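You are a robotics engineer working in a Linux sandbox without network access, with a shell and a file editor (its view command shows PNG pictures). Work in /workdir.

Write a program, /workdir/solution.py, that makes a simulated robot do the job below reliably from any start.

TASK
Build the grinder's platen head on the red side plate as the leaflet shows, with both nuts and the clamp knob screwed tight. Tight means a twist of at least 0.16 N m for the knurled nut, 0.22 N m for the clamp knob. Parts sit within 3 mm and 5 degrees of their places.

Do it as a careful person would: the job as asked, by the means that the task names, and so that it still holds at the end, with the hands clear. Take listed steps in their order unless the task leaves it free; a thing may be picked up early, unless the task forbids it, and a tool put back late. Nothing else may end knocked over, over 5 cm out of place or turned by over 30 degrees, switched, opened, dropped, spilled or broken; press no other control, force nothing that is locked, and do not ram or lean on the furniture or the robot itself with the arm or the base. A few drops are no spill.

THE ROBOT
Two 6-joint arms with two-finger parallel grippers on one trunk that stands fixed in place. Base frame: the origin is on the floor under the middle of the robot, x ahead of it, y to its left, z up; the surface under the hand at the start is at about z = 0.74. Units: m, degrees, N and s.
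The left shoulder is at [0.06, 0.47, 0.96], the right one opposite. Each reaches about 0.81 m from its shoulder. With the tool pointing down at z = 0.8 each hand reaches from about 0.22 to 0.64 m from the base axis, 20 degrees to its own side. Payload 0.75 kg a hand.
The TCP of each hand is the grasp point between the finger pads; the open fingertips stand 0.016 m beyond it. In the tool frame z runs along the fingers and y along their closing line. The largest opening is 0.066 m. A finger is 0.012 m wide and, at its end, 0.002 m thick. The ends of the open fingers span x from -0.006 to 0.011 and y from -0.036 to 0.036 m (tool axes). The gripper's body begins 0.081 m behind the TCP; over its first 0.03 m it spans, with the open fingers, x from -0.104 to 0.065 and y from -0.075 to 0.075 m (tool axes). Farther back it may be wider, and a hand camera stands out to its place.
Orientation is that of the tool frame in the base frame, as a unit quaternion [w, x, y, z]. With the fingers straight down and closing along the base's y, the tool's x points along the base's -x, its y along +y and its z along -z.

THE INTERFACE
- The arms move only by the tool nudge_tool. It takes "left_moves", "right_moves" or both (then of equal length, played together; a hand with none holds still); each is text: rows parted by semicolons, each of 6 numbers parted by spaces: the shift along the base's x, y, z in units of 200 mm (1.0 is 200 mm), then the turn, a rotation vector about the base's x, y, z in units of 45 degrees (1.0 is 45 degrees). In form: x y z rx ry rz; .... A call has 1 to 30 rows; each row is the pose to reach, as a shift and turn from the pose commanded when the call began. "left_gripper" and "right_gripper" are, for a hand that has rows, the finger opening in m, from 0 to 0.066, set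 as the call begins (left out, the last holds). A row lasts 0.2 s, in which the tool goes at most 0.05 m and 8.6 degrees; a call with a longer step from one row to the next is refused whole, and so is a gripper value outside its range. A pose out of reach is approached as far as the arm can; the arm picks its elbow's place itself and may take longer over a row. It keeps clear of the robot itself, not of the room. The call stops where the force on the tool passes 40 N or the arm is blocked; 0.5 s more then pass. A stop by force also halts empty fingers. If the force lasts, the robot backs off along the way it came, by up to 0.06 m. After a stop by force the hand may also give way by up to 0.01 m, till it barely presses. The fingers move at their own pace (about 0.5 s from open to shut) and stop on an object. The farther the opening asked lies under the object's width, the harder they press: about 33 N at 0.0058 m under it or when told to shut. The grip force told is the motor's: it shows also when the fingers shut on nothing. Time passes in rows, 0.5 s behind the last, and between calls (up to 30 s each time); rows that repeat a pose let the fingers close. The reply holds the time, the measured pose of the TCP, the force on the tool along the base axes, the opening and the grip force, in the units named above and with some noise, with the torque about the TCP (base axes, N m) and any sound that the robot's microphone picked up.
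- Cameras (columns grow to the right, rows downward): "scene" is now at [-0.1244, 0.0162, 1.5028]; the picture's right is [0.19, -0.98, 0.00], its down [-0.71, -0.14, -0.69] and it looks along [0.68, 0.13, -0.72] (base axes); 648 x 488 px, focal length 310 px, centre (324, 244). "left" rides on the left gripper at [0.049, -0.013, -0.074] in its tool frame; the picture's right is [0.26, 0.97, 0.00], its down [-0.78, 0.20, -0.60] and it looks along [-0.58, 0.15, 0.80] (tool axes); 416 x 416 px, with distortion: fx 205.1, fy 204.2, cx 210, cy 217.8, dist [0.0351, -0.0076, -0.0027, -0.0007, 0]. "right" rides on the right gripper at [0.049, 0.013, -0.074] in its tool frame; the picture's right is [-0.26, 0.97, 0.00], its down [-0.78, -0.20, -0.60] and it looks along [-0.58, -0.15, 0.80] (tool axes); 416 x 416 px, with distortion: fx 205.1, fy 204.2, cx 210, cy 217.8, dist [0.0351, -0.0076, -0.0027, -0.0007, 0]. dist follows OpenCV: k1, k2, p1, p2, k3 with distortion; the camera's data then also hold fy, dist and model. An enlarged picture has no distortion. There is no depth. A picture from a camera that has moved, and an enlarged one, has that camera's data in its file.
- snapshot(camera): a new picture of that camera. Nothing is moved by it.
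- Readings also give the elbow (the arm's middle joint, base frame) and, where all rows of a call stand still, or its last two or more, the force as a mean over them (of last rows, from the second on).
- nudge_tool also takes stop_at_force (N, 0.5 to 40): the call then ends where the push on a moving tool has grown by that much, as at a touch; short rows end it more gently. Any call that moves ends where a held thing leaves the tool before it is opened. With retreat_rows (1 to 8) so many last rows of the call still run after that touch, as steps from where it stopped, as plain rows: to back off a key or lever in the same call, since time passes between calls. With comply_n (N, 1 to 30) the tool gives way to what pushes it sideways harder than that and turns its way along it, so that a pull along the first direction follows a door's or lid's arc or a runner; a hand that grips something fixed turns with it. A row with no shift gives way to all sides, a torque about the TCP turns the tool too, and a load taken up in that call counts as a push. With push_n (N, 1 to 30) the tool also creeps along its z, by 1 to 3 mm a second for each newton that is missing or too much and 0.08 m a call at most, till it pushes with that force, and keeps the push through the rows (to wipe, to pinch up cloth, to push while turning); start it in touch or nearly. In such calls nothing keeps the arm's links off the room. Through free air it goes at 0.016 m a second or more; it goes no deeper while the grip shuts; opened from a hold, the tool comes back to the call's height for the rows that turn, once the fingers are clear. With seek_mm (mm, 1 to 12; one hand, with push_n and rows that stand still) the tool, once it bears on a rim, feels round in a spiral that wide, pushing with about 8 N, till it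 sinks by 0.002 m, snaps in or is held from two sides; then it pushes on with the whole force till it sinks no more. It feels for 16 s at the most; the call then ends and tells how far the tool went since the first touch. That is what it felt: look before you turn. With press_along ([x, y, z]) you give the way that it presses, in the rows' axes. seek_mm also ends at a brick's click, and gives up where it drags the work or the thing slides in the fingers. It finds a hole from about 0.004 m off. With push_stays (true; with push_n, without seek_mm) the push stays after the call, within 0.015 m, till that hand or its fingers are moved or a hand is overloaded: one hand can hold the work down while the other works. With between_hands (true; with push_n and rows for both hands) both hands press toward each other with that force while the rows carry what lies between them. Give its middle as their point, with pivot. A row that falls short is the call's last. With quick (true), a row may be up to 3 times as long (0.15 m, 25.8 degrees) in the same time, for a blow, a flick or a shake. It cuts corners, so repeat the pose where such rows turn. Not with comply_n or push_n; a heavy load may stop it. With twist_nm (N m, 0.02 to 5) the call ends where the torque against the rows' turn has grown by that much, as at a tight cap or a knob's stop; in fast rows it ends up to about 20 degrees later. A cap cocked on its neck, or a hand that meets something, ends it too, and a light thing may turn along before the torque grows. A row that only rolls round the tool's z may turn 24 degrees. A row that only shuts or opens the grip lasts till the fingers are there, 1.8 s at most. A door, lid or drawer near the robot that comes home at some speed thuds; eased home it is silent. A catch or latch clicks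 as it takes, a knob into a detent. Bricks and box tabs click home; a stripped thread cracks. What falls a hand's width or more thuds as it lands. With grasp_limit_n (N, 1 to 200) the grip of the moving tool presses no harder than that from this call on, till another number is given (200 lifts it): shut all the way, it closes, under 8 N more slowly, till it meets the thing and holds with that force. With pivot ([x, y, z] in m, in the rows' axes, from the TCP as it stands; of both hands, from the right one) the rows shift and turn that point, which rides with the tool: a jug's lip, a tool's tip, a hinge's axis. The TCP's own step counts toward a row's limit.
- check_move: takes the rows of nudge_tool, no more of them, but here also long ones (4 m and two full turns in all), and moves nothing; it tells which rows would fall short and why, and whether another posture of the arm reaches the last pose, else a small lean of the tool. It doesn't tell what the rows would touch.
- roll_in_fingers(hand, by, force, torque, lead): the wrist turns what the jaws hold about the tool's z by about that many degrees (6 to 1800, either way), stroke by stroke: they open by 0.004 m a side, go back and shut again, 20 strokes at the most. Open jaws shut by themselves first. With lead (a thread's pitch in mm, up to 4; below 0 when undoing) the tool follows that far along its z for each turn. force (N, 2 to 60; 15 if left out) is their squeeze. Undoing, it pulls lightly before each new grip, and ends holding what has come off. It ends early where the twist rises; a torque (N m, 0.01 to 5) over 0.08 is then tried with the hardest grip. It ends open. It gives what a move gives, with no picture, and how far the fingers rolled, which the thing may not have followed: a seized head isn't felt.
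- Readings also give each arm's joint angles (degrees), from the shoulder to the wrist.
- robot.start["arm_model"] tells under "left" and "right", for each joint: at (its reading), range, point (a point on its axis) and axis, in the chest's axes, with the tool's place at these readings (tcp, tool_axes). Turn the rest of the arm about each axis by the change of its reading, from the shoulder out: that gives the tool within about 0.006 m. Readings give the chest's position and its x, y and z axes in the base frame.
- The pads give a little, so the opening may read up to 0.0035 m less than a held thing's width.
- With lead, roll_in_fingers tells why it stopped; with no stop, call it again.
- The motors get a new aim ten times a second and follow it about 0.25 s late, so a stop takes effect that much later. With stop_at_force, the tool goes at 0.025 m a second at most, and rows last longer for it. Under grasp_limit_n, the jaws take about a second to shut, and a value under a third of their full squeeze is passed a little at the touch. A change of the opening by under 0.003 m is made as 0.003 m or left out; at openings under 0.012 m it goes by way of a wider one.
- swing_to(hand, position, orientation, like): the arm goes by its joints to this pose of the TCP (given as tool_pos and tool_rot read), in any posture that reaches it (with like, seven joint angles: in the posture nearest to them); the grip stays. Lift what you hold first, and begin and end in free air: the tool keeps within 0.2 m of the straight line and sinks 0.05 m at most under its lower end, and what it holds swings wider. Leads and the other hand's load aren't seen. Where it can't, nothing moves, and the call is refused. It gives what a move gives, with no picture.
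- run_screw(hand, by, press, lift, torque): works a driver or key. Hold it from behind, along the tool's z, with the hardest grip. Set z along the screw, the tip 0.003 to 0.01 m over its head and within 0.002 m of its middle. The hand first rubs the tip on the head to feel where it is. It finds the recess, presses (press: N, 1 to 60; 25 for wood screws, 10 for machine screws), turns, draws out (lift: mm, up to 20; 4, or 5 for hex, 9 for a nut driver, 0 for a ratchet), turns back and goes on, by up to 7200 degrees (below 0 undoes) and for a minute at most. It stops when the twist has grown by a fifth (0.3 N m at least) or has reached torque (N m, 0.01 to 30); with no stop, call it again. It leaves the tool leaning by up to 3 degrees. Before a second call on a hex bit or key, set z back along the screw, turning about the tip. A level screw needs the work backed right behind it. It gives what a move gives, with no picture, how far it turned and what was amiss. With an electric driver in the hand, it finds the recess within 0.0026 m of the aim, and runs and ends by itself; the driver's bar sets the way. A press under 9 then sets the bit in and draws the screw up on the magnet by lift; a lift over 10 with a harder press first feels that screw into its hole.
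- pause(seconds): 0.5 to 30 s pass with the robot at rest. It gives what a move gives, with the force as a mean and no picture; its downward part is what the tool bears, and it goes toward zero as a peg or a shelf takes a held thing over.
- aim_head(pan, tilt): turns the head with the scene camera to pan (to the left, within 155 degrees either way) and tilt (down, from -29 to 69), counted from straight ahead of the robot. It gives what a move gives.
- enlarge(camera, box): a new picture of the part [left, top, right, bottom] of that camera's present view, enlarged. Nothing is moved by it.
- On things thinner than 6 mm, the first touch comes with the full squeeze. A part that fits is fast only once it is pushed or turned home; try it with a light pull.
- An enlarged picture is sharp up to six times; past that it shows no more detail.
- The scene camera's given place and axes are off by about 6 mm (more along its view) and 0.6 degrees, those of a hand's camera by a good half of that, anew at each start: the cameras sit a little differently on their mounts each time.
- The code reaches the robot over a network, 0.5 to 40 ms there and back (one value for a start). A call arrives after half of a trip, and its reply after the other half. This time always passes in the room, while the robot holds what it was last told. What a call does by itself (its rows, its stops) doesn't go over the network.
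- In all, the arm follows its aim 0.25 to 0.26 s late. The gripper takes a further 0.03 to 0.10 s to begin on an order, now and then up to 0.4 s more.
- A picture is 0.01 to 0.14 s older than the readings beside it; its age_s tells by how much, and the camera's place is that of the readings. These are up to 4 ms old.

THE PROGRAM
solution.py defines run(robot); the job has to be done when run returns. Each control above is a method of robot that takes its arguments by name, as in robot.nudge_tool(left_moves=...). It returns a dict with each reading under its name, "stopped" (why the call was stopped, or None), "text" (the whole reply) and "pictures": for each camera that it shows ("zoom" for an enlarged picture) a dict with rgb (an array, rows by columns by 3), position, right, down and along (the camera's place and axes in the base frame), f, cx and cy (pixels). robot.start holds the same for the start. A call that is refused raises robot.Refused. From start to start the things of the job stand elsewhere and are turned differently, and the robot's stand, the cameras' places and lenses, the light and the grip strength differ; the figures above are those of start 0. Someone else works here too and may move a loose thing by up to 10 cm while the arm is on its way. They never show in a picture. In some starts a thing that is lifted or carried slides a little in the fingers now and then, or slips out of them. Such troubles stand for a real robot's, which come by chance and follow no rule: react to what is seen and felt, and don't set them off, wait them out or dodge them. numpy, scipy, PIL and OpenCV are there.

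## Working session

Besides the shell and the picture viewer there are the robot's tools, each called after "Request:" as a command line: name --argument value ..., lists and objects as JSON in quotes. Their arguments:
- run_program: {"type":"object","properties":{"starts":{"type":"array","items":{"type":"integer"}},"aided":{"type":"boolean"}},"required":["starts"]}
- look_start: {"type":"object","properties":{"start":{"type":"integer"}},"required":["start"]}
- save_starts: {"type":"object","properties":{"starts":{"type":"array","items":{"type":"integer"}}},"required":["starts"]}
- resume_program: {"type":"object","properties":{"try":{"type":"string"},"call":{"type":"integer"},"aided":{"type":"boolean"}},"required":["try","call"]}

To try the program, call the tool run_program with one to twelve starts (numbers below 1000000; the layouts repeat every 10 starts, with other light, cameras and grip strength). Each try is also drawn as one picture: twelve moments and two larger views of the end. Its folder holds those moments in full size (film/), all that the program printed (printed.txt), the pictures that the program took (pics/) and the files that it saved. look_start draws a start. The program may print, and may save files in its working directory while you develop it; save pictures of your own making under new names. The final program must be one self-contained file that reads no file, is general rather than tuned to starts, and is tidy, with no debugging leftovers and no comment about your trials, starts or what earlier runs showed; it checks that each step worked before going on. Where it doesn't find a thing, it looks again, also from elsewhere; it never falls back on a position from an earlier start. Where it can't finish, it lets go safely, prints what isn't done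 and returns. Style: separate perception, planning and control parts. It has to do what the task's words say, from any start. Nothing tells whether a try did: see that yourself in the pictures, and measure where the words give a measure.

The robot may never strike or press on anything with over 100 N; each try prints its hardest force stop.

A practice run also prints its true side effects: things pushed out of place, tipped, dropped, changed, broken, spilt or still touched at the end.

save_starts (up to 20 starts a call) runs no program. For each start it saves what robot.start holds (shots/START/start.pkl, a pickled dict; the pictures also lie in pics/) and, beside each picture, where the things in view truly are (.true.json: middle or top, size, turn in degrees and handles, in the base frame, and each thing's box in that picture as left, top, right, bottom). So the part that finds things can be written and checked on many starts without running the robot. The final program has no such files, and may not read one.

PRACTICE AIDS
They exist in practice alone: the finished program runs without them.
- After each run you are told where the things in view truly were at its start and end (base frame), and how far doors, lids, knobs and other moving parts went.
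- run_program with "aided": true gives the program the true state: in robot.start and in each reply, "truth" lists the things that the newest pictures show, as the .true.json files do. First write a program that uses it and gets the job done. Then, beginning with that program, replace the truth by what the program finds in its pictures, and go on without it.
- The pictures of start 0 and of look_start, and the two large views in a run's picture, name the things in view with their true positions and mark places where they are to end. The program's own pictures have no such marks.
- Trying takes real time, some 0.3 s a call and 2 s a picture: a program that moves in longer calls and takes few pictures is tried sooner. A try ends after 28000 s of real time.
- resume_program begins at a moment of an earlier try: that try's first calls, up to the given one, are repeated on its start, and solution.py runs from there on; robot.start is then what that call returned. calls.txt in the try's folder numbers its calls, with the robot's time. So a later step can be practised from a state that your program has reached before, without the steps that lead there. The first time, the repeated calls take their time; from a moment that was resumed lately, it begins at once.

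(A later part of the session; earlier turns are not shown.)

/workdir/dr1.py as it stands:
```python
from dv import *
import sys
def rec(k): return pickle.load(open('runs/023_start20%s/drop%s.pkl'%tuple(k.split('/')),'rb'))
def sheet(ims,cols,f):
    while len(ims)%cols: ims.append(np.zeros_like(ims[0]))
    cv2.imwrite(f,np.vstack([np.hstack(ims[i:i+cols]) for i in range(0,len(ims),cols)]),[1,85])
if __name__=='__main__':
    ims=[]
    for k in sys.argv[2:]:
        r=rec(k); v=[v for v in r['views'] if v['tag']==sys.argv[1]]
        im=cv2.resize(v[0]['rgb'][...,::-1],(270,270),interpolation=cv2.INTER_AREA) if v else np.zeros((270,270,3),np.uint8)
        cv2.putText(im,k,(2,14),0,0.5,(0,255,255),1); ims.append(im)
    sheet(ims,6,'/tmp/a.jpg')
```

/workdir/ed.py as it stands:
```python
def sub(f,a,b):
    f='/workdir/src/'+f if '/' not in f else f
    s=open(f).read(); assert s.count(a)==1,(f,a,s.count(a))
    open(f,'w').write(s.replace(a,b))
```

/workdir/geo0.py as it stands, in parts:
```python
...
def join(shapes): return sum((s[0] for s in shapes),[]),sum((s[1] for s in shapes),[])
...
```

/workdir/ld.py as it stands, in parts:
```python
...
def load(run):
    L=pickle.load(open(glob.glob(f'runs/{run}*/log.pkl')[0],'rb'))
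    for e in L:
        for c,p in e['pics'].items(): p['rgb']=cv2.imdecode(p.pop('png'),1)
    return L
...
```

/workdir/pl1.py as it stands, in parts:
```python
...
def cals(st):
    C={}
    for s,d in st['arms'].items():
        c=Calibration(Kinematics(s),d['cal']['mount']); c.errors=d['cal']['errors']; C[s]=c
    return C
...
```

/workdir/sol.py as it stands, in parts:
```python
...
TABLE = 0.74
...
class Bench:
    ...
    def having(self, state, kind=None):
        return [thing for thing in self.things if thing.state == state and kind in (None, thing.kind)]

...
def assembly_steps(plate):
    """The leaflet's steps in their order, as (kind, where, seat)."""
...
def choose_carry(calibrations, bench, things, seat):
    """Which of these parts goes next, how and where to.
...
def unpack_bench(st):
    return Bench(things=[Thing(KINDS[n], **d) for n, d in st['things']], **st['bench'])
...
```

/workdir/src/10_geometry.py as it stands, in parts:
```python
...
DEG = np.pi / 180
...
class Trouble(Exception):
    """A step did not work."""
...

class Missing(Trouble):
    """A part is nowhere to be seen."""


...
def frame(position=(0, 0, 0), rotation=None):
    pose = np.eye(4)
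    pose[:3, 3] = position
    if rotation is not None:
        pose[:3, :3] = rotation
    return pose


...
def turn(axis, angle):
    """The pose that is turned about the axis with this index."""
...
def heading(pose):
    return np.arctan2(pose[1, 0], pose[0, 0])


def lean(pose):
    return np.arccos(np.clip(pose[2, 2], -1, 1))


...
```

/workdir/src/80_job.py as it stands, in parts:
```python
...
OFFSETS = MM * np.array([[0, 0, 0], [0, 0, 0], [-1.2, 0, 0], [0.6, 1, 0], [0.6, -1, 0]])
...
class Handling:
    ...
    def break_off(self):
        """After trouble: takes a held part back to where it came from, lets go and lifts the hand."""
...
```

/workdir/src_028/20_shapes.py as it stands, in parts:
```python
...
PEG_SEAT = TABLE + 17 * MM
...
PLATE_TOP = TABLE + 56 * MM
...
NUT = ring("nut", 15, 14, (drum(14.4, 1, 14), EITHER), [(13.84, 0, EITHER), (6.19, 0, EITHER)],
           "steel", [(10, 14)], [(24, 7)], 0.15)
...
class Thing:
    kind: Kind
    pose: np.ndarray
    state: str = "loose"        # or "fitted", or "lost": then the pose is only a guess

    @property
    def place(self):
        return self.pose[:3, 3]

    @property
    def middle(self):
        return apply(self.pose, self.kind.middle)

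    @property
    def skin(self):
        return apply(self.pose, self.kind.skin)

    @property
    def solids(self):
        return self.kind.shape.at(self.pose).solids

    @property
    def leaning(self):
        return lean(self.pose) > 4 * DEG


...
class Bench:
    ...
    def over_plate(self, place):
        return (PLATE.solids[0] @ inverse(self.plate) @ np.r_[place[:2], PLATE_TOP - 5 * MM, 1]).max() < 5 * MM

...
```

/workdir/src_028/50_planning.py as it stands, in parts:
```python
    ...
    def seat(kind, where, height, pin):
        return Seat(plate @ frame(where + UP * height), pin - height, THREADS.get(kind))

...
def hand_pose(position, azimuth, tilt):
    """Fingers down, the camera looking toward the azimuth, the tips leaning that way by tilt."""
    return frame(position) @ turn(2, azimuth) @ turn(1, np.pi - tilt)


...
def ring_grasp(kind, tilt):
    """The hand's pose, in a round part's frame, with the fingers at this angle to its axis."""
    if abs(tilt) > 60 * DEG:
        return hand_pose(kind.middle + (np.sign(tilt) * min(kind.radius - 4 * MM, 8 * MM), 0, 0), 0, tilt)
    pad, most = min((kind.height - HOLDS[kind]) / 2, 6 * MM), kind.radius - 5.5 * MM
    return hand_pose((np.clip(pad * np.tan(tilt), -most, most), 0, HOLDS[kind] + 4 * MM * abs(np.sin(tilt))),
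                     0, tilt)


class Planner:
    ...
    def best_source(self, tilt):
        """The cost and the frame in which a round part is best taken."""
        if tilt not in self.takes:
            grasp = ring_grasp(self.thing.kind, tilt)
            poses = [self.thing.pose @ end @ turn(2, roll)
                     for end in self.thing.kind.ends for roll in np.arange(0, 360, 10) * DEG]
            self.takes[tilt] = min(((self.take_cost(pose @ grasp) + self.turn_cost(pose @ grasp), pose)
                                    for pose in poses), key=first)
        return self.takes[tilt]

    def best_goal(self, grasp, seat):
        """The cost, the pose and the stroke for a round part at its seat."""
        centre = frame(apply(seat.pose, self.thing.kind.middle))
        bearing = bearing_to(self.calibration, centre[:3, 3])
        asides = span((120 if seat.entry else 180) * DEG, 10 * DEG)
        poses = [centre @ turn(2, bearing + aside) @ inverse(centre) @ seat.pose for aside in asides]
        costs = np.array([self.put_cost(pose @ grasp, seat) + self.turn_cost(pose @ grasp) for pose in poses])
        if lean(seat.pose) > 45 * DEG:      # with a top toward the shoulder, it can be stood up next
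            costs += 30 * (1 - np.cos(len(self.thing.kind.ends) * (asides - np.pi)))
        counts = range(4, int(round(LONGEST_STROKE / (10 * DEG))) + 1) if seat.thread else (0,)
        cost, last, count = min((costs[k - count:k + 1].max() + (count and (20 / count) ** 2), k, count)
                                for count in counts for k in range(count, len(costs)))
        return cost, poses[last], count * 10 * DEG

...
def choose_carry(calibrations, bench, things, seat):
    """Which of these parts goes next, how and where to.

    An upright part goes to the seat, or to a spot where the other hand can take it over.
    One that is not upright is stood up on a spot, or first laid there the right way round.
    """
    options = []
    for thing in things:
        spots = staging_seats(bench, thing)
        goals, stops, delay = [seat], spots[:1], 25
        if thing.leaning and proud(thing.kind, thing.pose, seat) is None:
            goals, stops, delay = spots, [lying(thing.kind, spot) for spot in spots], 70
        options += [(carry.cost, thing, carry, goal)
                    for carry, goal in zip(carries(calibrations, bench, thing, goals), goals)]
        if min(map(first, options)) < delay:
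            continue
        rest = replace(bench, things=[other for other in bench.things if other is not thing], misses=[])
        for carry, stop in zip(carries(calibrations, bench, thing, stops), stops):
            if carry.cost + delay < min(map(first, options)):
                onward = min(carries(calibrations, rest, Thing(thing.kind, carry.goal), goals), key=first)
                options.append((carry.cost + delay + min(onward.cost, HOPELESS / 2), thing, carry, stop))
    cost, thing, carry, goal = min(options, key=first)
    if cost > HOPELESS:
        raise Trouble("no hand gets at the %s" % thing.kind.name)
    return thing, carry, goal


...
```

```bash
cd /workdir && cat src/80_job.py; cat src/90_dbg.py
```

```text
# ======================================================================================
# Handling a part
# ======================================================================================

# Where the part is aimed beside its pin's axis, try by try.
OFFSETS = MM * np.array([[0, 0, 0], [0, 0, 0], [-1.2, 0, 0], [0.6, 1, 0], [0.6, -1, 0]])
MOST_DRIFT = MM * np.array([2, 2, 3])


class Handling:
    """One hand takes one part to one seat."""

    def __init__(self, cell, thing, carry, seat):
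        self.cell, self.thing, self.carry, self.seat = cell, thing, carry, seat
        self.arm, self.kind = cell.arms[carry.side], thing.kind
        self.origin = None      # the hand's pose for taking the part
        self.taken_at = None    # the joint angles as it took it
        self.aloft = False      # whether the part would fall if the hand let go
        self.offset = OFFSETS[0]
        self.height = 0.0       # how high above its goal the part is aimed
        self.drift = np.zeros(3)    # how far the hand ends beside its aim on the way down
        self.torques = []       # the twists read while screwing

    def run(self):
        self.cell.park(but=self.arm)
        height = self.thing.place[2] - self.seat.pose[2, 3]
        if self.seat.thread and proud(self.kind, self.thing.pose, self.seat) is not None:
            self.screw(self.take_up(np.clip(height, 0, self.seat.thread.travel)))
        else:
            self.pick()
            height = self.enter() if self.seat.entry else self.hover()
            if self.seat.thread:
                self.screw(height)
            else:
                self.lower(-1.5 * MM, 10 * MM)
                self.release()
        self.withdraw()

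    def hand_at(self, height):
        """The hand's pose that holds the part so high above its goal."""
        return frame(self.offset) @ raised(self.carry.goal, height) @ inverse(self.arm.held)

    def check_grip(self):
        if not -5 * MM < self.arm.opening - grip_width(self.kind) < 3 * MM:
            raise Trouble("the %s is not held properly" % self.kind.name)

    def look_in_hand(self):
        """Measures how the part lies in the fingers."""
        arm, thing = self.arm, self.thing
        thing.pose = arm.tips @ arm.held
        self.check_grip()
        seen = self.cell.look_at(arm, thing, 3 * MM, freedom(2 * MM, 2 * MM, 1.5 * DEG, 2 * DEG))
        if seen.score < 0.78:
            swivelled = [arm.tips @ turn(1, angle) @ arm.held for angle in span(35 * DEG, 7 * DEG)]
            anew = self.cell.look_at(arm, thing, 8 * MM, freedom(5 * MM, 5 * MM, 5 * DEG, 5 * DEG), swivelled)
            seen = anew if anew.score > seen.score + 0.05 else seen
        if seen.score < 0.55:
            raise Trouble("the %s is not seen in the fingers" % self.kind.name)
        thing.pose, arm.held = seen.pose, inverse(arm.tips) @ seen.pose
        true_pose(arm, thing)  #DBG

    def look_at_seat(self, height):
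        """How far the part's rim stands above its seat, which is expected to be by height."""
        self.thing.pose = raised(self.carry.goal, height)
        for doubt in (self.kind.mass > 0, True):
            if doubt:
                self.cell.fix(self.arm)
            seen = self.cell.look_at(self.arm, self.thing, 3 * MM, freedom(2 * MM, 4 * MM, 2 * DEG, 0))
            true_pose(None, self.thing)  #DBG
            above = proud(self.kind, seen.pose, self.seat) if seen.score > 0.55 else None
            if above is not None and abs(above - height) < 2 * MM:
                break
        if above is None:
            raise Trouble("the %s is not seen at its seat" % self.kind.name)
        return above

    def pick(self):
        arm, thing, carry, kind = self.arm, self.thing, self.carry, self.kind
        thing.pose = carry.source
        self.origin = thing.pose @ carry.approach
        rise = thing.skin[:, 2].max() - self.origin[2, 3]
        self.cell.travel(arm, raised(self.origin, rise + 2 * HOVER), carry.opening)
        spread = freedom(5 * MM, 3 * MM, 3 * DEG if lean(thing.pose) > 0.5 * DEG else 0, 6 * DEG)
        for slack, least, height in ((12 * MM, 0.55, 8 * MM), (3 * MM, 0.45, 4 * MM)):
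            seen = self.cell.look_at(arm, thing, slack, spread)
            if seen.score < least:
                raise Trouble("the %s is not where it was" % kind.name)
            thing.pose, self.origin = seen.pose, seen.pose @ carry.approach
            arm.settle(raised(self.origin, rise + height), 1.2 * MM, 3 * MM)
        arm.line(self.origin)
        there = arm.settle(self.origin, 1.3 * MM, max(1.0 * MM, kind.height / 20))
        say(" at grasp", difference(arm.tips, self.origin)[:3] * 1000)  #DBG
        if not there:
            raise Trouble("the fingers did not get round the %s" % kind.name)
        arm.grip(0.0)
        say(" gripped", arm.opening * 1000, arm.reply[arm.side + "_gripper_force"], difference(arm.tips, self.origin)[:3] * 1000)  #DBG
        arm.load, arm.held = thing, inverse(arm.tips) @ self.origin @ inverse(carry.grasp)
        self.check_grip()
        arm.burden, self.aloft, self.taken_at = kind.mass, True, arm.joints
        arm.line(raised(arm.tips, 25 * MM), 5 * MM, free=False)
        self.look_in_hand()
        if arm.burden and thing.leaning:
            self.level_off()

    def level_off(self):
        """Draws a heavy part that was tipped to be reached nearer, so that it is carried level."""
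        arm, thing = self.arm, self.thing
        level = frame(thing.place + 15 * MM * UP) @ turn(2, heading(thing.pose))
        pose = within_reach(arm.calibration, level @ inverse(arm.held))
        if clearances(apply(pose @ arm.held, self.kind.skin), self.cell.bench.obstacles(thing)).min() > 10 * MM:
            self.cell.travel(arm, pose)

    def carry_over(self, height):
        """Takes the part to a height over its goal, and on after one jolt that leaves it in the fingers."""
        try:
            self.cell.travel(self.arm, self.hand_at(height))
        except Stopped:
            self.arm.grip(0.0)
            self.look_in_hand()
            self.cell.travel(self.arm, self.hand_at(height))

    def release(self):
        arm = self.arm
        if arm.burden:
            arm.burden = 0.0
            arm.line(arm.tips, free=False)
        self.thing.pose = arm.tips @ arm.held
        arm.grip(self.carry.opening)
        arm.load, self.aloft = None, False

    def aim_at(self, height):
        """The pose to aim at so that the part ends so high above its goal, given the hand's drift."""
        self.height = height
        return frame(-self.drift) @ self.hand_at(height)

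    def step(self, poses):
        """Goes on through the poses; returns by how much the part then misses its aim."""
        self.arm.follow(poses, free=False, onward=True)
        miss = difference(self.arm.tips, self.hand_at(self.height))[:3]
        say("  wiggle" if len(poses) == 10 else "  lower", self.height * 1000, miss * 1000, "drift", self.drift * 1000, self.arm.opening * 1000)  #DBG
        return miss

    def sink(self, height):
        return self.step(between(self.aim_at(self.height), self.aim_at(height), 3.2 * MM, DEG))

    def wiggle(self, radius):
        circle, middle = lathe([(radius / MM, 0)], sides=8), self.aim_at(self.height)
        return self.step([frame(shift) @ middle for shift in (*circle, circle[0])] + [middle])

    def lower(self, end, stride):
        """Lowers the part to a height over its goal, wiggling it where it binds; returns where it got to."""
        for height in np.linspace(self.height, end, int(np.ceil((self.height - end) / stride)) + 1)[1:]:
            miss = self.sink(height)
            for radius in (1.5 * MM, 3 * MM):
                if self.seat.entry and miss[2] > 3 * MM + max(-height, 0):
                    miss = self.wiggle(radius)
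            if miss[2] > 6 * MM or np.linalg.norm(miss[:2]) > 4 * MM:
                break
        return (self.arm.tips @ self.arm.held)[2, 3] - self.carry.goal[2, 3]

    def line_up(self, level):
        """Comes down through free air to just above a level, and anew until the part ends in line."""
        for attempt in range(8):
            self.arm.line(self.aim_at(level + HOVER))
            miss = self.sink(level + 1.5 * MM)
            if np.linalg.norm(miss[:2]) < (0.55 + 0.08 * attempt) * MM and abs(miss[2]) < 2.5 * MM:
                break
            self.drift = np.clip(self.drift + 0.3 * miss, -MOST_DRIFT, MOST_DRIFT)
        say(" at entry", miss * 1000)  #DBG
        true_pose(self.arm, self.thing)  #DBG

    def hover(self):
        """Brings the part over a spot on the table; returns its height then."""
        self.carry_over(HOVER)
        self.look_in_hand()
        self.arm.settle(self.aim_at(6 * MM), 3 * MM, 3 * MM)
        return self.height

    def start_on(self):
        """Tries once to start the part onto its pin; returns its height then, or infinity if it is not on."""
        seat, level = self.seat, gate(self.kind, self.seat)
        self.arm.settle(self.aim_at(seat.entry + HOVER), 1.5 * MM, 3 * MM)
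        if self.lower(level + HOVER, 13 * MM) > level + HOVER + 6 * MM:
            return np.inf
        self.line_up(level)
        if seat.thread:
            self.sink(seat.thread.travel - 3.5 * MM)
            return self.catch(seat.thread.travel)
        height, held = self.lower(level - 6.5 * MM, 4.1 * MM), self.arm.held
        if height > level - 3.7 * MM:
            return np.inf
        self.look_in_hand()
        if lean(self.thing.pose) > 8 * DEG:
            return np.inf
        self.arm.held = held
        return height

    def enter(self):
        """Brings the part over its pin and starts it onto that; returns its height then."""
        arm, seat = self.arm, self.seat
        self.carry_over(seat.entry + HOVER)
        for self.offset in OFFSETS:
            self.cell.fix(arm, close=apply(seat.pose, block((-35, 35), (-35, 35), (-10, seat.entry / MM))))
            self.look_in_hand()
            try:
                height = self.start_on()
            except Stopped:
                self.check_grip()
                height = np.inf
            if np.isfinite(height):
                self.aloft = False
                return height
            say(" RETRY")  #DBG
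            rise = seat.pose[2, 3] + seat.entry + HOVER - (arm.tips @ arm.held)[2, 3]
            arm.line(raised(arm.tips, rise), 5 * MM)
        raise Trouble("the %s does not go on" % self.kind.name)

    def withdraw(self):
        """Lifts the open hand off a part that it has put down, and checks the part's seat."""
        arm, thing = self.arm, self.thing
        thing.pose = self.carry.goal
        top = max(thing.skin[:, 2].max(), thing.place[2] + self.seat.entry)
        arm.line(raised(arm.tips, top + HOVER - arm.tips[2, 3]), 10 * MM)
        if self.seat.entry:
            if self.look_at_seat(0.0) > SEATED:
                raise Trouble("the %s is not seated" % self.kind.name)
            thing.state = "fitted"

    def put_back(self):
        arm = self.arm
        arm.local, origin = np.eye(4), arm.calibration.tips(self.taken_at)
        if apart(arm.tips[:3, 3], origin[:3, 3]) > 10 * MM:
            self.cell.travel(arm, raised(origin, 25 * MM))
        arm.settle(raised(origin, 14 * MM))
        arm.line(raised(origin, 1 * MM), 4 * MM, free=False)

    def break_off(self):
        """After trouble: takes a held part back to where it came from, lets go and lifts the hand."""
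        arm, thing = self.arm, self.thing
        if arm.load:
            arm.grip(0.0)
            if arm.opening < 2 * MM:
                arm.burden = 0.0
            elif self.aloft and self.taken_at is not None:
                self.put_back()
            self.release()
        if self.origin is not None:
            self.cell.bench.misses.append(self.origin)
        if thing.state == "loose":
            level = PLATE_TOP if self.cell.bench.over_plate(thing.middle) else PEG_SEAT
            thing.pose, thing.state = frame((*thing.place[:2], level)) @ turn(2, heading(thing.pose)), "lost"
        if arm.tips[2, 3] < 0.92:
            arm.follow([within_reach(arm.calibration, pose)
                        for pose in between(arm.tips, raised(arm.tips, 0.92 - arm.tips[2, 3]), 12 * MM, DEG)])

    # ---- screwing -----------------------------------------------------------------------

    def regrip(self, height):
        arm = self.arm
        arm.settle(raised(self.carry.goal, height) @ self.carry.grasp, 1.5 * MM, 2.5 * MM)
        arm.grip(0.0)
        arm.load, arm.held = self.thing, inverse(self.carry.grasp)
        self.check_grip()

    def stroke(self, pose, angle, piece, limit):
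        """Turns the held part clockwise from a pose, piece by piece, until the twist passes the limit.

        Returns the angle that was turned and the greatest twist beyond that of free running.
        """
        arm, pieces, twisting = self.arm, int(np.ceil(angle / piece)), 0.0
        for angles in np.linspace(0, angle, pieces * int(piece / (6 * DEG)) + 1)[1:].reshape(pieces, -1):
            arm.follow([pose @ turn(2, -turned) @ inverse(arm.held) for turned in angles], free=False)
            self.torques.append(arm.reply[arm.side + "_ft_torque"][2])
            twisting = max(twisting, self.torques[-1] - min(np.median(self.torques), 0.12))
            if twisting > limit:
                break
        return angles[-1], twisting

    def wind_back(self, height, angle):
        """Lets go and turns the hand back by the angle of the last stroke."""
        self.release()
        self.thing.pose = raised(self.carry.goal, height)
        self.arm.follow([self.thing.pose @ turn(2, back) @ self.carry.grasp
                         for back in np.linspace(-angle, 0, int(angle / (7 * DEG)) + 2)])

    def catch(self, height):
        """Gives the part a stroke and a light pull. Lets go only if the thread holds it down.

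        Returns the part's height on its thread, or infinity if it came up.
        """
        arm, thread = self.arm, self.seat.thread
        pose = frame(self.offset) @ raised(self.carry.goal, height - 4 * MM)
        angle, _ = self.stroke(pose, self.carry.stroke, 37 * DEG, thread.torque)
        pressed = arm.tips
        arm.line(raised(pressed, 10 * MM), 3 * MM, free=False)
        say("  pull", angle / DEG, difference(arm.tips, pressed)[:3] * 1000, np.round(self.torques[-3:], 2).tolist())  #DBG
        if arm.tips[2, 3] - pressed[2, 3] > 5.5 * MM:
            self.aloft = True
            return np.inf
        arm.line(pressed, 3 * MM, free=False)
        height = max(height - thread.pitch * angle / (2 * np.pi), 0.0)
        self.wind_back(height, angle)
        return height

    def take_up(self, height):
        """Goes on with a part that is on its pin already; returns its height on the thread."""
        grasp = raised(self.carry.goal, height) @ self.carry.grasp
        self.cell.travel(self.arm, raised(grasp, self.kind.height - HOLDS[self.kind] + 2 * HOVER), self.carry.opening)
        self.cell.fix(self.arm)
        self.regrip(height)
        height = self.catch(height)
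        return height if np.isfinite(height) else self.enter()

    def screw(self, height):
        """Runs the part down its thread from a height, stroke by stroke, until it is tight."""
        thread = self.seat.thread
        turned, free, stiff, firm = 0.0, 0.0, 0, 0
        for count in range(90):
            self.regrip(height)
            pose = raised(self.carry.goal, height - 1.5 * MM)
            if stiff:
                angle, twisting = self.stroke(pose, 26 * DEG, 13 * DEG, 1.6 * thread.torque)
            else:
                piece = (37 if height > 1.2 * thread.pitch else 19) * DEG
                angle, twisting = self.stroke(pose, self.carry.stroke, piece, 0.6 * thread.torque)
            free = 0.0 if twisting > 0.6 * thread.torque else free + angle
            stiff, firm = (stiff + (not free), firm + (twisting > thread.torque)) if free < 70 * DEG else (0, 0)
            turned += angle
            height = max(height - thread.pitch * angle / (2 * np.pi), 0.0)
            say("  stroke", count, height * 1000, angle / DEG, np.round(self.torques[-3:], 2).tolist(), stiff, firm, self.arm.opening * 1000, [(t['centre'], t['yaw'], t['tilt']) for t in TRUTH.get('now', []) if NAMES.get(t['name']) is self.kind and apart(t['centre'], self.seat.pose[:3, 3]) < 0.03])  #DBG
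            self.wind_back(height, angle)
            if firm >= 5 or stiff >= 12:
                if not firm:
                    print("The %s is at its stop, but its twist reads low." % self.kind.name)
                return
            if count % 5 == 4:
                above = self.look_at_seat(height)
                height = max(above, 0.0) if abs(above - height) > 2.5 * MM else height
            if turned * thread.pitch / (2 * np.pi) > 1.6 * thread.travel:
                break
        raise Trouble("the %s did not come tight" % self.kind.name)


# ======================================================================================
# The job
# ======================================================================================

MOST_TROUBLES = 8       # in one step


def carry_on(cell, kind, seat, search):
    """The handling that next brings a part of this kind nearer to the seat; None once one is on it."""
    bench = cell.bench
    for thing in bench.having("lost", kind):
        search.find(thing)
        if thing.state == "fitted":
            return None
    things = bench.having("loose", kind)
    things = ([thing for thing in things if proud(kind, thing.pose, seat) is not None]
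              or [thing for thing in things if thing.leaning or bench.over_plate(thing.middle)] or things)
    calibrations = {side: arm.calibration for side, arm in cell.arms.items()}
    thing, carry, goal = choose_carry(calibrations, bench, things, seat)
    say("CARRY", kind.name, carry.side, "cost", float(carry.cost), "tilt", 180 - lean(carry.grasp) / DEG, 180 - lean(carry.source @ carry.approach) / DEG, "from", carry.source[:3, 3] * 1000, lean(carry.source) / DEG, "to", carry.goal[:3, 3] * 1000, lean(carry.goal) / DEG, heading(carry.goal) / DEG, "stroke", carry.stroke / DEG)  #DBG
    return Handling(cell, thing, carry, goal)


def bring(cell, kind, seat):
    """Gets a part of this kind onto its seat, and tries anew after each trouble."""
    search, handling, troubles = Search(cell, seat), None, []
    for _ in range(4 * MOST_TROUBLES):
        try:
            if handling:
                handling.break_off()
                handling = None
            if len(troubles) >= MOST_TROUBLES or sum(isinstance(each, Missing) for each in troubles) >= 2:
                break
            handling = carry_on(cell, kind, seat, search)
            if handling:
                handling.run()
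            if not handling or handling.thing.state == "fitted":
                return
            handling = None
        except (Trouble, cell.robot.Refused) as trouble:
            troubles.append(trouble)
            say("TROUBLE", trouble)  #DBG
            checkpoint(cell, 'trouble')  #DBG
    raise Trouble(troubles[-1] if troubles else "the %s does not get there" % kind.name)


def assemble(cell):
    """Takes the leaflet's steps in their order; returns those that are not done."""
    steps = assembly_steps(cell.bench.plate)
    for done, (kind, _, seat) in enumerate(steps):
        if done < len(cell.bench.having("fitted")): continue  #DBG
        checkpoint(cell, kind.name.replace(' ', ''))  #DBG
        try:
            bring(cell, kind, seat)
        except Trouble as trouble:
            print("Stopped: %s." % trouble)
            return steps[done:]
    checkpoint(cell, 'end')  #DBG
    return []


def run(robot):
    robot = Spy(robot)  #DBG
    cell = Cell(robot)
    try:
        cell.prepare()
    except (Trouble, robot.Refused) as trouble:
        print("Not done: nothing is assembled, as %s." % trouble)
        return
    left = assemble(cell)
    for kind, where, _ in left:
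        print("Not done: the %s %s." % (kind.name, where))
    if not left:
        print("The platen head is built.")
    with suppress(Trouble, robot.Refused):
        cell.park()
LOG = []
T0 = time.time()
def note(what, **kw):
    if 'reply' in kw: kw['reply'] = {k: v for k, v in kw['reply'].items() if k not in ('pictures', 'arm_model')}
    LOG.append(dict(kw, what=what, call=CALLS[0]))
CALLS = [0]
TRUTH = {}
def say(*a):
    with np.printoptions(suppress=True, precision=1, linewidth=200, floatmode='fixed'):
        s = ' '.join([str(CALLS[0])] + [('%.2f' % x if isinstance(x, float) else str(x)) for x in a])
    open('log.txt', 'a').write(s + '\n')
def show(v, items, txt=''):
    im = v.rgb[..., ::-1].copy()
    for shape, pose in items:
        e = visible_edges(v, shape, pose)
        if len(e.points) == 0: continue
        px = v.pixels(apply(pose, e.points)); o, w = edge_offsets(v, px, e, 2)
        for u, g in zip(px, (abs(o) < 1.2) & (w > .2)):
            cv2.circle(im, tuple(int(a) for a in np.round(u * 8)), 5, (0, 255, 0) if g else (255, 0, 255), -1, cv2.LINE_AA, 3)
    note('view', tag=txt, eye=v.eye, focal=v.focal, centre=v.centre, screens=v.screens if 'part' in txt else None, poses=[p for _, p in items])
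    cv2.putText(im, '%d %s' % (CALLS[0], txt), (2, 14), 0, 0.5, (0, 255, 255), 1)
    cv2.imwrite('v%04d_%s.jpg' % (CALLS[0], txt.split(' ')[0]), im, [1, 88])
def show_strays(v, S, tag):
    if v is None: return say(' ', tag, 'no view')
    show(v, [(s.kind.shape, s.pose) for s in S[:1]], '%s %.2f' % (tag, S[0].score if S else 0))
    say(' ', tag, [(round(float(s.score), 2), (apply(s.pose, s.kind.middle) * 1000).round().astype(int).tolist(), int(lean(s.pose) / DEG)) for s in S[:3]])
BUDGET = [2600]
class Overrun(BaseException): pass
class Spy:
    def __init__(s, r): s._r = r; s.start = r.start; s.Refused = r.Refused
    def __getattr__(s, n):
        f = getattr(s._r, n)
        def g(**kw):
            if CALLS[0] > BUDGET[0]: save(); raise Overrun()
            r = f(**kw); CALLS[0] += 1
            if 'truth' in r: TRUTH['now'] = r['truth']; note('truth', truth=r['truth'])
            if r.get('stopped'): say('STOPPED', r['stopped'])
            t = r.get('text', '')
            for l in t.splitlines():
                if any(k in l.lower() for k in ('sound', 'hear', 'thud', 'click', 'crack', 'short', 'reach')): say('TEXT', l[:200])
            return r
        return g
def save(): pickle.dump(LOG, open('log.pkl', 'wb'))
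JOB = []
NAMES = {'short spacer': SPACER, 'sealed bearing': BEARING, 'distance sleeve': SLEEVE, 'rubber tyred wheel': BLACK_WHEEL, 'blue idler wheel': BLUE_WHEEL, 'thrust washer': WASHER, 'knurled nut': NUT, 'clamp knob': KNOB, 'flat platen': PLATEN}
def true_pose(arm, thing):
    if 'now' not in TRUTH: return
    pose = arm.tips @ arm.held if arm else thing.pose
    c = apply(pose, np.array([-0.0108 * (thing.kind is PLATEN), 0, thing.kind.height / 2]))
    P = JOB[0].bench.plate[:3, 3]; c = c + [0.49 - P[0], 0.1 * (P[1] > 0.05) - P[1], 0]
    T = [t for t in TRUTH['now'] if NAMES.get(t['name']) is thing.kind]
    if T:
        t = min(T, key=lambda t: np.linalg.norm(t['centre'] - c))
        say('   truth', (t['centre'] - c) * 1000, 'tilt', t['tilt'], 'mine', lean(pose) / DEG, 'at', t['centre'])
KINDS = {k.name: k for k in STOCK}
def pack(job):
    b = job.bench
    cam = lambda c: dict(gains=c.gains, lens={k: getattr(c.lens, k) for k in ('focal', 'centre', 'size')})
    st = dict(call=CALLS[0], bench={k: v for k, v in vars(b).items() if k != 'things'}, scene=cam(job.scene),
              job={k: v for k, v in vars(job).items() if k not in ('robot', 'arms', 'scene', 'bench')},
              things=[(t.kind.name, {k: v for k, v in vars(t).items() if k != 'kind'}) for t in b.things], arms={})
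    for s, a in job.arms.items():
        c = a.calibration
        st['arms'][s] = dict(cal=dict(mount=c.mount, errors=c.errors, sightings=list(c.sightings)), load=b.things.index(a.load) if a.load else None,
                             cam=cam(a.camera), own={k: getattr(a, k) for k in ('local', 'leads', 'burden', 'held', 'aim', 'sure', 'course')})
    return st
def checkpoint(job, tag):
    JOB[:] = [job]
    pickle.dump(pack(job), open('ck%04d_%s.pkl' % (CALLS[0], tag), 'wb'))
def unpack_bench(st):
    return Bench(things=[Thing(KINDS[n], **d) for n, d in st['things']], **st['bench'])
def restore(robot, blob):
    import base64, zlib
    global white_balance
    st = pickle.loads(zlib.decompress(base64.b64decode(blob)))
    CALLS[0] = st['call']
    pic = dict(rgb=np.zeros((8, 8, 3), np.uint8), right=[1, 0, 0], down=[0, 1, 0], along=[0, 0, 1], position=[0, 0, 0], f=1, cx=1, cy=1)
    robot.start = dict(robot.start, pictures={k: pic for k in ('left', 'right', 'scene')})
    white_balance = lambda v: 1
    job = Cell(robot)
    job.bench = unpack_bench(st); vars(job).update(st['job'])
    def cam(c, d): c.gains = d['gains']; vars(c.lens).update(d['lens'])
    cam(job.scene, st['scene'])
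    for s, a in job.arms.items():
        d = st['arms'][s]
        vars(a.calibration).update(d['cal']); cam(a.camera, d['cam']); vars(a).update(d['own'])
        a.load = None if d['load'] is None else job.bench.things[d['load']]
    JOB[:] = [job]
    return job

_run = run
def run(robot):
    import traceback
    try: _run(robot)
    except Exception:
        say('CRASH', traceback.format_exc()); raise
    finally:
        say('END real %d s' % (time.time() - T0)); save()
```

```bash
cd /workdir && cat x9.py && cat rs.py x5.py && cat pl5.py && cat an16.py && ls runs | tail -30
```

```text
# recovery practice: let parts go on their way, then see whether the job gets them back
RNG = [None]; ARMED = [0]; RATE = 0.5; LATE = 0.45
def report(cell, kind, tag):
    cell.scene.photo(None)
    say(tag, kind.name, [(t['centre'], t['tilt'], t['yaw']) for t in TRUTH.get('now', []) if NAMES.get(t['name']) is kind and min(apart(t['centre'], apply(cell.bench.plate, a)) for a in AXLES.values()) > 0.02])
_carry_over = Handling.carry_over
def carry_over(self, height):
    rng, arm = RNG[0], self.arm
    if not (ARMED[0] and rng.random() < RATE): return _carry_over(self, height)
    ARMED[0] -= 1
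    points = np.vstack([hand_points(arm.opening), apply(arm.held, self.kind.skin)])
    arm.local = np.eye(4)
    way = route(arm.calibration, self.cell.bench.obstacles(arm.load), points, arm.tips, self.hand_at(height), LOW_CRUISE if arm.burden else CRUISE)
    cut = int(rng.integers(7, max(len(way) - 2, 8))) if rng.random() < LATE else int(rng.integers(2, 6))
    cut = min(cut, len(way) - 2)
    arm.follow(way[:cut], free=False)
    say('DROP', self.kind.name, 'cut', cut, 'of', len(way), 'at', (arm.tips @ arm.held)[:3, 3] * 1000)
    arm.burden = 0.0
    arm.follow(way[cut:cut + 1], free=False, opening=min(arm.opening + 0.012, WIDEST))
    self.cell.robot.pause(seconds=1.5)
    arm.grip(0.0)
    report(self.cell, self.kind, 'LANDED')
    raise Stopped('injected')
Handling.carry_over = carry_over
def screw(self, height):
    self.carry = self.carry._replace(goal=raised(self.carry.goal, height))
    self.seat = self.seat._replace(pose=raised(self.seat.pose, height))
Handling.screw = screw
def assemble(cell):
    dead = set()
    for kind, where, seat in assembly_steps(cell.bench.plate):
        key = where if 'axle' in where else 'stud'
        if key in dead: continue
        checkpoint(cell, kind.name.replace(' ', ''))
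        ARMED[0] = 1
        try:
            bring(cell, kind, seat)
            say('RESULT ok' if not ARMED[0] else 'PLAIN ok', kind.name)
        except Trouble as trouble:
            say('RESULT FAILED', kind.name, trouble)
            print('FAILED', kind.name, where, trouble)
            dead.add(key)
            with suppress(Trouble):
                cell.park(); report(cell, kind, 'LEFT')
            cell.bench.things = [t for t in cell.bench.things if t.state != 'lost']
    return []
_run2 = run
def run(robot):
    RNG[0] = np.random.default_rng(int(abs(robot.start['pictures']['scene']['f']) * 1000))
    _run2(robot)
"""rs.py RUN CALL extra.py : builds solution.py that restores the checkpoint and calls main(job)"""
import sys,glob,base64,zlib,build
run,call,extra=sys.argv[1:4]
f=glob.glob('/workdir/runs/%s*/ck%04d_*.pkl'%(run,int(call)))[0]
blob=base64.b64encode(zlib.compress(open(f,'rb').read())).decode()
open('/tmp/extra.py','w').write(open(extra).read()+'''

BLOB = %r
def run(robot):
    robot = Spy(robot)
    try:
        main(restore(robot, BLOB))
    except Trouble as t:
        print("Not done:", t)
    finally:
        save()
'''%blob)
build.build('/tmp/extra.py'); build.build(out='sol.py'); print(f)
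def main(job):
    for a in job.arms.values(): a.sure = True
    left = assemble(job)
    print("left", [(k.name, w) for k, w, _ in left])
    job.park()
from pl1 import *
st=pickle.load(open('runs/028_start406/ck0919_trouble.pkl','rb')); b=unpack_bench(st); C=cals(st); c=C['right']; own=st['arms']['right']['own']
th=b.having('loose',PLATEN)[0]; held=own['held']
q=np.array([29.7,63.3,26.1,18.7,81.6,-62.2])*DEG; start=c.tips(q)
goal=frame((.32,.04,TABLE+HOVER))@inverse(held)
pts=np.vstack([hand_points(.006),apply(held,PLATEN.skin)])
np.set_printoptions(suppress=True,precision=1,linewidth=200)
print('aim after stop',own['aim']/DEG, c.tips(own['aim'])[:3,3]*1e3)
for p in [start]+route(c,b.obstacles(th),pts,start,goal,LOW_CRUISE): print(p[:3,3]*1e3,c.joints(p)/DEG,round(clearances(apply(p,pts),b.obstacles(th)).min()*1e3,1),clearances(apply(p,pts),b.obstacles(th)).argmin(), round(lean(p@held)/DEG))
import sys,glob,re
ok=bad=0
for f in sorted(glob.glob('runs/%s_*/log.txt'%sys.argv[1])):
    print('==',f[5:17]); cur=None; tr=[]; nc=0
    for l in open(f):
        p=l.split(None,1)
        if len(p)<2 or not p[0].isdigit(): continue
        c,t=int(p[0]),p[1].strip()
        if t.startswith('DROP'): cur=[c,re.sub(r'\s+',' ',t[5:])]; tr=[]; nc=0
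        elif t.startswith('CARRY'): nc+=1
        elif t.startswith('TROUBLE') and 'injected' not in t: tr.append(t[8:48])
        elif t.startswith(('RESULT','PLAIN')):
            good='FAILED' not in t
            if cur or tr:
                ok+=good; bad+=not good
                if tr or not good or '-a' in sys.argv: print(' ','ok ' if good else 'BAD',cur and cur[0],'-',c,cur and cur[1],'carries',nc,tr[:9])
            cur=None; tr=[]
print(ok,bad)
024_start307
024_start308
024_start309
025_start301
025_start306
025_start309
026_start301
026_start306
027_start301
027_start306
028_start400
028_start401
028_start402
028_start403
028_start404
028_start405
028_start406
028_start407
028_start408
028_start409
029_start410
029_start411
029_start412
029_start413
029_start414
029_start415
029_start416
029_start417
029_start418
029_start419
```

```bash
cd /workdir && python3 an16.py 029 2>&1 | cut -c1-220 | tail -100; grep -c RETRY runs/028_*/log.txt
```

```text
== 029_start410
  BAD 897 - 1270 nut cut 4 of 24 at [ 381.3 -171.6 836.0] carries 6 ['the nut does not go on', 'the nut is not held properly', 'the nut is not found', 'the nut is not held properly', 'the nut is not held properly', 'the 
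  BAD 1288 - 1381 nut cut 12 of 20 at [ 427.4 -140.4 893.8] carries 2 ['the nut is not where it was', 'the nut is not where it was', 'no hand gets at the nut', 'no hand gets at the nut', 'no hand gets at the nut', 'no ha
  ok  None - 1454 None carries 4 ['the right hand was stopped: stopped in r']
  ok  1467 - 1596 clamp knob cut 9 of 20 at [529.6 179.9 872.9] carries 3 ['the clamp knob is not held properly']
== 029_start411
== 029_start412
  ok  None - 182 None carries 4 ['the spacer is not held properly']
  BAD 517 - 691 blue wheel cut 19 of 25 at [ 543.4 -189.1 890.0] carries 0 ['the blue wheel is not found', 'the blue wheel is not found']
== 029_start413
  BAD 747 - 1597 nut cut 14 of 22 at [484.5 25.4 895.1] carries 7 ['the nut does not go on', 'the nut does not go on', 'the nut does not go on', 'the nut does not go on', 'the nut does not go on', 'the nut does not go on
  BAD 1609 - 2403 nut cut 3 of 18 at [470.9 -47.7 816.4] carries 7 ['the nut does not go on', 'the nut does not go on', 'the nut does not go on', 'the nut does not go on', 'the nut does not go on', 'the nut does not go o
== 029_start414
  ok  498 - 619 bearing cut 3 of 24 at [449.3 385.0 823.4] carries 3 ['the bearing is not seated']
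  ok  865 - 935 platen cut 14 of 25 at [384.0 51.8 902.7] carries 2 ['the platen is not where it was']
  BAD 949 - 1082 clamp knob cut 20 of 25 at [493.8 104.7 903.9] carries 0 ['the clamp knob is not found', 'no hand gets at the clamp knob', 'no hand gets at the clamp knob', 'no hand gets at the clamp knob', 'no hand get
== 029_start415
== 029_start416
== 029_start417
  BAD 919 - 975 platen cut 12 of 31 at [533.0 -48.5 909.2] carries 1 ['the platen is not where it was', 'no hand gets at the platen', 'no hand gets at the platen', 'no hand gets at the platen', 'no hand gets at the plate
== 029_start418
  BAD 848 - 995 platen cut 5 of 31 at [ 605.6 -109.6 864.9] carries 1 ['the platen is not found', 'the platen is not where it was', 'the platen is not found']
== 029_start419
  ok  None - 956 None carries 4 ['the right hand was stopped: stopped in r']
  BAD 967 - 1089 clamp knob cut 9 of 16 at [594.7 211.5 845.0] carries 0 ['the clamp knob is not found', 'the clamp knob is not found']
72 9
runs/028_start400/log.txt:0
runs/028_start401/log.txt:0
runs/028_start402/log.txt:0
runs/028_start403/log.txt:0
runs/028_start404/log.txt:0
runs/028_start405/log.txt:0
runs/028_start406/log.txt:0
runs/028_start407/log.txt:0
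runs/028_start408/log.txt:0
runs/028_start409/log.txt:1
```

```bash
cd /workdir && cat > /tmp/e1.py <<'EOF'
from ed import sub
sub('src/20_shapes.py','''    state: str = "loose"        # or "fitted", or "lost": then the pose is only a guess

''','''    state: str = "loose"        # or "fitted", or "lost": then the pose is only a guess
    top_known: bool = True      # a part that has tumbled may be either way up

    @property
    def ends(self):
        return self.kind.ends[:1] if self.top_known else self.kind.ends

''')
sub('src/50_planning.py','''    if abs(tilt) > 60 * DEG:
        return hand_pose(kind.middle''','''    if abs(tilt) > 120 * DEG:
        return kind.ends[-1] @ ring_grasp(kind, np.copysign(np.pi, tilt) - tilt)
    if abs(tilt) > 60 * DEG:
        return hand_pose(kind.middle''')
sub('src/50_planning.py','for end in self.thing.kind.ends for roll','for end in self.thing.ends for roll')
sub('src/50_planning.py','np.cos(len(self.thing.kind.ends) * (asides - np.pi))','np.cos(len(self.thing.ends) * (asides - np.pi))')
sub('src/50_planning.py','''        if lean(seat.pose) > 45 * DEG:
            tilts = (90, -90, 70, -70, 110, -110)
        elif self.thing.leaning:
            tilts = (0, 12, -12, 24, -24, 36, -36, 45, -45, 54, -54)
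''','''        if lean(seat.pose) > 45 * DEG:
            tilts = (90, -90, 70, -70, 110, -110, 132, -132, 138, -138)
        elif self.thing.leaning:
            tilts = (0, 12, -12, 24, -24, 36, -36, 42, -42, 48, -48, 54, -54)
''')
sub('src/50_planning.py','Thing(thing.kind, carry.goal), goals)','replace(thing, pose=carry.goal), goals)')
sub('src/10_geometry.py','''class Missing(Trouble):''','''class UpsideDown(Trouble):
    """A nut that has tumbled does not take to its thread."""


class Missing(Trouble):''')
sub('src/80_job.py','''        for self.offset in OFFSETS:
            self.cell.fix''','''        doubtful = self.kind is NUT and not self.thing.top_known
        for self.offset in OFFSETS[:2] if doubtful else OFFSETS:
            self.cell.fix''')
sub('src/80_job.py','''        raise Trouble("the %s does not go on" % self.kind.name)''','''        raise (UpsideDown if doubtful else Trouble)("the %s does not go on" % self.kind.name)''')
sub('src/80_job.py','''    def break_off(self):
        """After trouble: takes a held part back to where it came from, lets go and lifts the hand."""
        arm, thing = self.arm, self.thing
''','''    def break_off(self, trouble):
        """Takes a held part back to where it came from, lets go and lifts the hand."""
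        arm, thing = self.arm, self.thing
''')
sub('src/80_job.py','''        if self.origin is not None:
            self.cell.bench.misses.append(self.origin)
        if thing.state == "loose":
            level = PLATE_TOP if self.cell.bench.over_plate(thing.middle) else PEG_SEAT
            thing.pose, thing.state = frame((*thing.place[:2], level)) @ turn(2, heading(thing.pose)), "lost"
''','''        if isinstance(trouble, UpsideDown) and self.taken_at is not None:
            thing.pose = frame((*thing.place[:2], self.carry.source[2, 3])) @ self.kind.ends[1]
            thing.top_known = True
        elif thing.state == "loose":
            level = PLATE_TOP if bench.over_plate(thing.middle) else PEG_SEAT
            thing.pose = frame((*thing.place[:2], level)) @ turn(2, heading(thing.pose))
            thing.state, thing.top_known = "lost", False
            bench.misses += [self.origin] * (self.origin is not None)
''')
sub('src/80_job.py','''        """Takes a held part back to where it came from, lets go and lifts the hand."""
        arm, thing = self.arm, self.thing
''','''        """Takes a held part back to where it came from, lets go and lifts the hand."""
        arm, thing, bench = self.arm, self.thing, self.cell.bench
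''')
sub('src/80_job.py','handling.break_off()','handling.break_off(troubles[-1])')
EOF
python3 /tmp/e1.py && python3 build.py && cat pl1.py && grep -n "TROUBLE\|CARRY\|hint\|DROP\|LANDED" runs/029_start413/log.txt | awk -F: '{print $2 $3 $4}' | sed -n '/^747/,/^1000/p' | cut -c1-220 | head -20; ls runs/029_start413/ck* runs/029_start410/ck* | tr '\n' ' '
```

```text
# offline: the whole sequence through the planner
from dr1 import *
import time,multiprocessing as mp
def cals(st):
    C={}
    for s,d in st['arms'].items():
        c=Calibration(Kinematics(s),d['cal']['mount']); c.errors=d['cal']['errors']; C[s]=c
    return C
def fresh(L):
    f=sorted(glob.glob('runs/023_start20%d/drop*.pkl'%L))[0]; st=pickle.load(open(f,'rb'))['state']; st['bench'].pop('pegs',None)
    b=unpack_bench(st)
    for t in b.things:
        t.state='loose'
        if t.kind is not PLATEN and t.place[2]>.77: print('odd',L,t.kind.name,t.place)
    return b,cals(st)
def seq(L):
    b,C=fresh(L); b.boards=[]; b.add_boards(); out=[]
    for kind,where,seat in assembly_steps(b.plate):
        for _ in range(3):
            t0=time.time()
            try: thing,carry,goal=choose_carry(C,b,b.having('loose',kind),seat)
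            except Trouble as e: out.append('%s FAIL'%kind.name); thing=b.having('loose',kind)[0]; thing.pose=seat.pose; thing.state='fitted'; break
            out.append('%s:%s%s c%d t%d%s %.0fs'%(kind.name[:7],carry.side[0],'' if goal is seat else '>st',carry.cost,180-lean(carry.grasp)/DEG,' k%d'%(carry.stroke/DEG) if carry.stroke else '',time.time()-t0))
            thing.pose=carry.goal
            if goal is seat: thing.state='fitted'; break
    return '%d: '%L+' | '.join(out)
if __name__=='__main__':
    for s in mp.Pool(2).imap(seq,[int(a) for a in sys.argv[1:]] or range(10)): print(s,flush=True)
747 DROP nut cut 14 of 22 at [484.5  25.4 895.1]
751 LANDED nut [([0.478, -0.043, 0.764], 0, -118.0), ([0.43, 0.074, 0.747], 180, -124.0)]
751 TROUBLE injected
765  hint 0.95 [423.4  74.7 740.9] 0.00
771 CARRY nut left cost 5.00 tilt 8.00 8.00 from [422.9  74.4 740.9] 0.00 to [483.5 190.3 869.5] 0.00 36.51 stroke 140.00
866 TROUBLE the nut does not go on
885  hint 1.00 [412.0  72.7 757.0] 0.00
890 CARRY nut left cost 11.57 tilt 22.00 22.00 from [422.7  75.0 738.7] 0.00 to [483.5 190.3 869.5] 0.00 36.51 stroke 140.00
973 TROUBLE the nut does not go on
993  hint 1.00 [414.9  70.7 753.3] 0.00
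998 CARRY nut left cost 14.52 tilt 10.00 10.00 from [424.9  71.2 739.0] 0.00 to [483.5 190.3 869.5] 0.00 -3.49 stroke 150.00
1095 TROUBLE the nut does not go on
1115  hint 0.98 [423.2  71.1 741.0] 0.00
1122 CARRY nut left cost 16.10 tilt 22.00 22.00 from [424.2  70.8 739.4] 0.00 to [483.5 190.3 869.5] 0.00 36.51 stroke 140.00
1223 TROUBLE the nut does not go on
1242  hint 0.95 [420.1  70.2 744.5] 0.00
1247 CARRY nut left cost 23.32 tilt 22.00 22.00 from [422.1  70.4 738.1] 0.00 to [483.5 190.3 869.5] 0.00 36.51 stroke 140.00
1341 TROUBLE the nut does not go on
1360  hint 0.98 [421.7  71.7 741.1] 0.00
1365 CARRY nut left cost 24.36 tilt 10.00 10.00 from [422.3  70.0 739.0] 0.00 to [483.5 190.3 869.5] 0.00 -3.49 stroke 150.00
runs/029_start410/ck0047_spacer.pkl runs/029_start410/ck0064_trouble.pkl runs/029_start410/ck0114_spacer.pkl runs/029_start410/ck0147_trouble.pkl runs/029_start410/ck0205_bearing.pkl runs/029_start410/ck0221_trouble.pkl runs/029_start410/ck0277_bearing.pkl runs/029_start410/ck0314_trouble.pkl runs/029_start410/ck0392_sleeve.pkl runs/029_start410/ck0408_trouble.pkl runs/029_start410/ck0479_sleeve.pkl runs/029_start410/ck0510_blackwheel.pkl runs/029_start410/ck0557_bluewheel.pkl runs/029_start410/ck0572_trouble.pkl runs/029_start410/ck0623_bearing.pkl runs/029_start410/ck0658_bearing.pkl runs/029_start410/ck0680_trouble.pkl runs/029_start410/ck0746_washer.pkl runs/029_start410/ck0772_washer.pkl runs/029_start410/ck0825_nut.pkl runs/029_start410/ck0840_trouble.pkl runs/029_start410/ck0901_trouble.pkl runs/029_start410/ck1054_trouble.pkl runs/029_start410/ck1099_trouble.pkl runs/029_start410/ck1173_trouble.pkl runs/029_start410/ck1206_trouble.pkl runs/029_start410/ck1233_trouble.pkl runs/029_start410/ck1269_trouble.pkl runs/029_start410/ck1273_nut.pkl runs/029_start410/ck1292_trouble.pkl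 runs/029_start410/ck1317_trouble.pkl runs/029_start410/ck1338_trouble.pkl runs/029_start410/ck1381_trouble.pkl runs/029_start410/ck1383_platen.pkl runs/029_start410/ck1402_trouble.pkl runs/029_start410/ck1454_clampknob.pkl runs/029_start410/ck1471_trouble.pkl runs/029_start410/ck1519_trouble.pkl runs/029_start413/ck0047_spacer.pkl runs/029_start413/ck0082_spacer.pkl runs/029_start413/ck0098_trouble.pkl runs/029_start413/ck0158_bearing.pkl runs/029_start413/ck0173_trouble.pkl runs/029_start413/ck0220_bearing.pkl runs/029_start413/ck0234_trouble.pkl runs/029_start413/ck0290_sleeve.pkl runs/029_start413/ck0341_sleeve.pkl runs/029_start413/ck0377_blackwheel.pkl runs/029_start413/ck0430_bluewheel.pkl runs/029_start413/ck0445_trouble.pkl runs/029_start413/ck0496_bearing.pkl runs/029_start413/ck0522_bearing.pkl runs/029_start413/ck0536_trouble.pkl runs/029_start413/ck0570_trouble.pkl runs/029_start413/ck0622_washer.pkl runs/029_start413/ck0649_washer.pkl runs/029_start413/ck0666_trouble.pkl runs/029_start413/ck0736_nut.pkl runs/029_start413/ck0751_trouble.pkl runs/029_start413/ck0866_trouble.pkl runs/029_start413/ck0973_trouble.pkl runs/029_start413/ck1095_trouble.pkl runs/029_start413/ck1223_trouble.pkl runs/029_start413/ck1341_trouble.pkl runs/029_start413/ck1464_trouble.pkl runs/029_start413/ck1590_trouble.pkl runs/029_start413/ck1599_nut.pkl runs/029_start413/ck1613_trouble.pkl runs/029_start413/ck1732_trouble.pkl runs/029_start413/ck1840_trouble.pkl runs/029_start413/ck1956_trouble.pkl runs/029_start413/ck2059_trouble.pkl runs/029_start413/ck2172_trouble.pkl runs/029_start413/ck2280_trouble.pkl runs/029_start413/ck2394_trouble.pkl runs/029_start413/ck2405_platen.pkl runs/029_start413/ck2420_trouble.pkl runs/029_start413/ck2478_clampknob.pkl runs/029_start413/ck2500_trouble.pkl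 runs/029_start413/ck2526_trouble.pkl runs/029_start413/ck2582_trouble.pkl 
```

```bash
cd /workdir && cat > pl6.py <<'EOF'
# offline: an upside-down nut through the planner
from pl1 import *
def seq(a):
    run,xy,side=a
    st=pickle.load(open(run,'rb')); b=unpack_bench(st); C=cals(st)
    seat=[s for k,w,s in assembly_steps(b.plate) if k is NUT][side]
    th=b.having('loose',NUT)[0]
    th.pose=frame((*xy,TABLE))@NUT.ends[1]; out=[]
    for _ in range(5):
        t0=time.time()
        try: thing,carry,goal=choose_carry(C,b,[th],seat)
        except Trouble: out.append('FAIL'); break
        out.append('%s c%d grasp %d hand %d>%d to %s lean %d %.0fs'%(carry.side[0],carry.cost,180-lean(carry.grasp)/DEG,180-lean(carry.source@carry.approach)/DEG,180-lean(carry.goal@carry.grasp)/DEG,(carry.goal[:2,3]*1e3).astype(int),lean(carry.goal)/DEG,time.time()-t0))
        th.pose=carry.goal
        if goal is seat: break
    return '%s: '%(xy,)+' | '.join(out)
if __name__=='__main__':
    A=[('runs/029_start413/ck0736_nut.pkl',xy,s) for xy,s in (((.423,.074),0),((.36,-.1),1),((.33,.2),0),((.55,.33),1),((.40,.0),1),((.6,-.2),0))]
    for s in mp.Pool(2).imap(seq,A): print(s,flush=True)
EOF
python3 pl6.py
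```

```text
(0.423, 0.074): r c18 grasp 132 hand 48>42 to [ 376 -337] lean 90 7s | r c21 grasp 42 hand 48>42 to [ 370 -340] lean 0 1s | r c1 grasp 9 hand 9>9 to [280 -10] lean 0 3s | l c6 grasp 8 hand 8>8 to [483 190] lean 0 1s
(0.36, -0.1): r c18 grasp 132 hand 48>42 to [ 376 -337] lean 90 6s | r c21 grasp 42 hand 48>42 to [ 370 -340] lean 0 1s | r c24 grasp 36 hand 36>36 to [483  10] lean 0 1s
(0.33, 0.2): l c18 grasp 132 hand 48>42 to [345 315] lean 90 6s | l c21 grasp 42 hand 48>42 to [340 320] lean 0 1s | l c3 grasp 0 hand 0>0 to [483 190] lean 0 1s
(0.55, 0.33): l c365 grasp 132 hand 48>42 to [345 315] lean 90 5s | l c21 grasp 42 hand 48>42 to [340 320] lean 0 1s | l c21 grasp 36 hand 36>36 to [483  10] lean 0 1s
(0.4, 0.0): r c18 grasp 132 hand 48>42 to [ 376 -337] lean 90 7s | r c21 grasp 42 hand 48>42 to [ 370 -340] lean 0 1s | r c24 grasp 36 hand 36>36 to [483  10] lean 0 1s
(0.6, -0.2): r c20 grasp 132 hand 48>42 to [ 376 -337] lean 90 5s | r c21 grasp 42 hand 48>42 to [ 370 -340] lean 0 1s | r c1 grasp 9 hand 9>9 to [280 -10] lean 0 2s | l c6 grasp 8 hand 8>8 to [483 190] lean 0 1s
```

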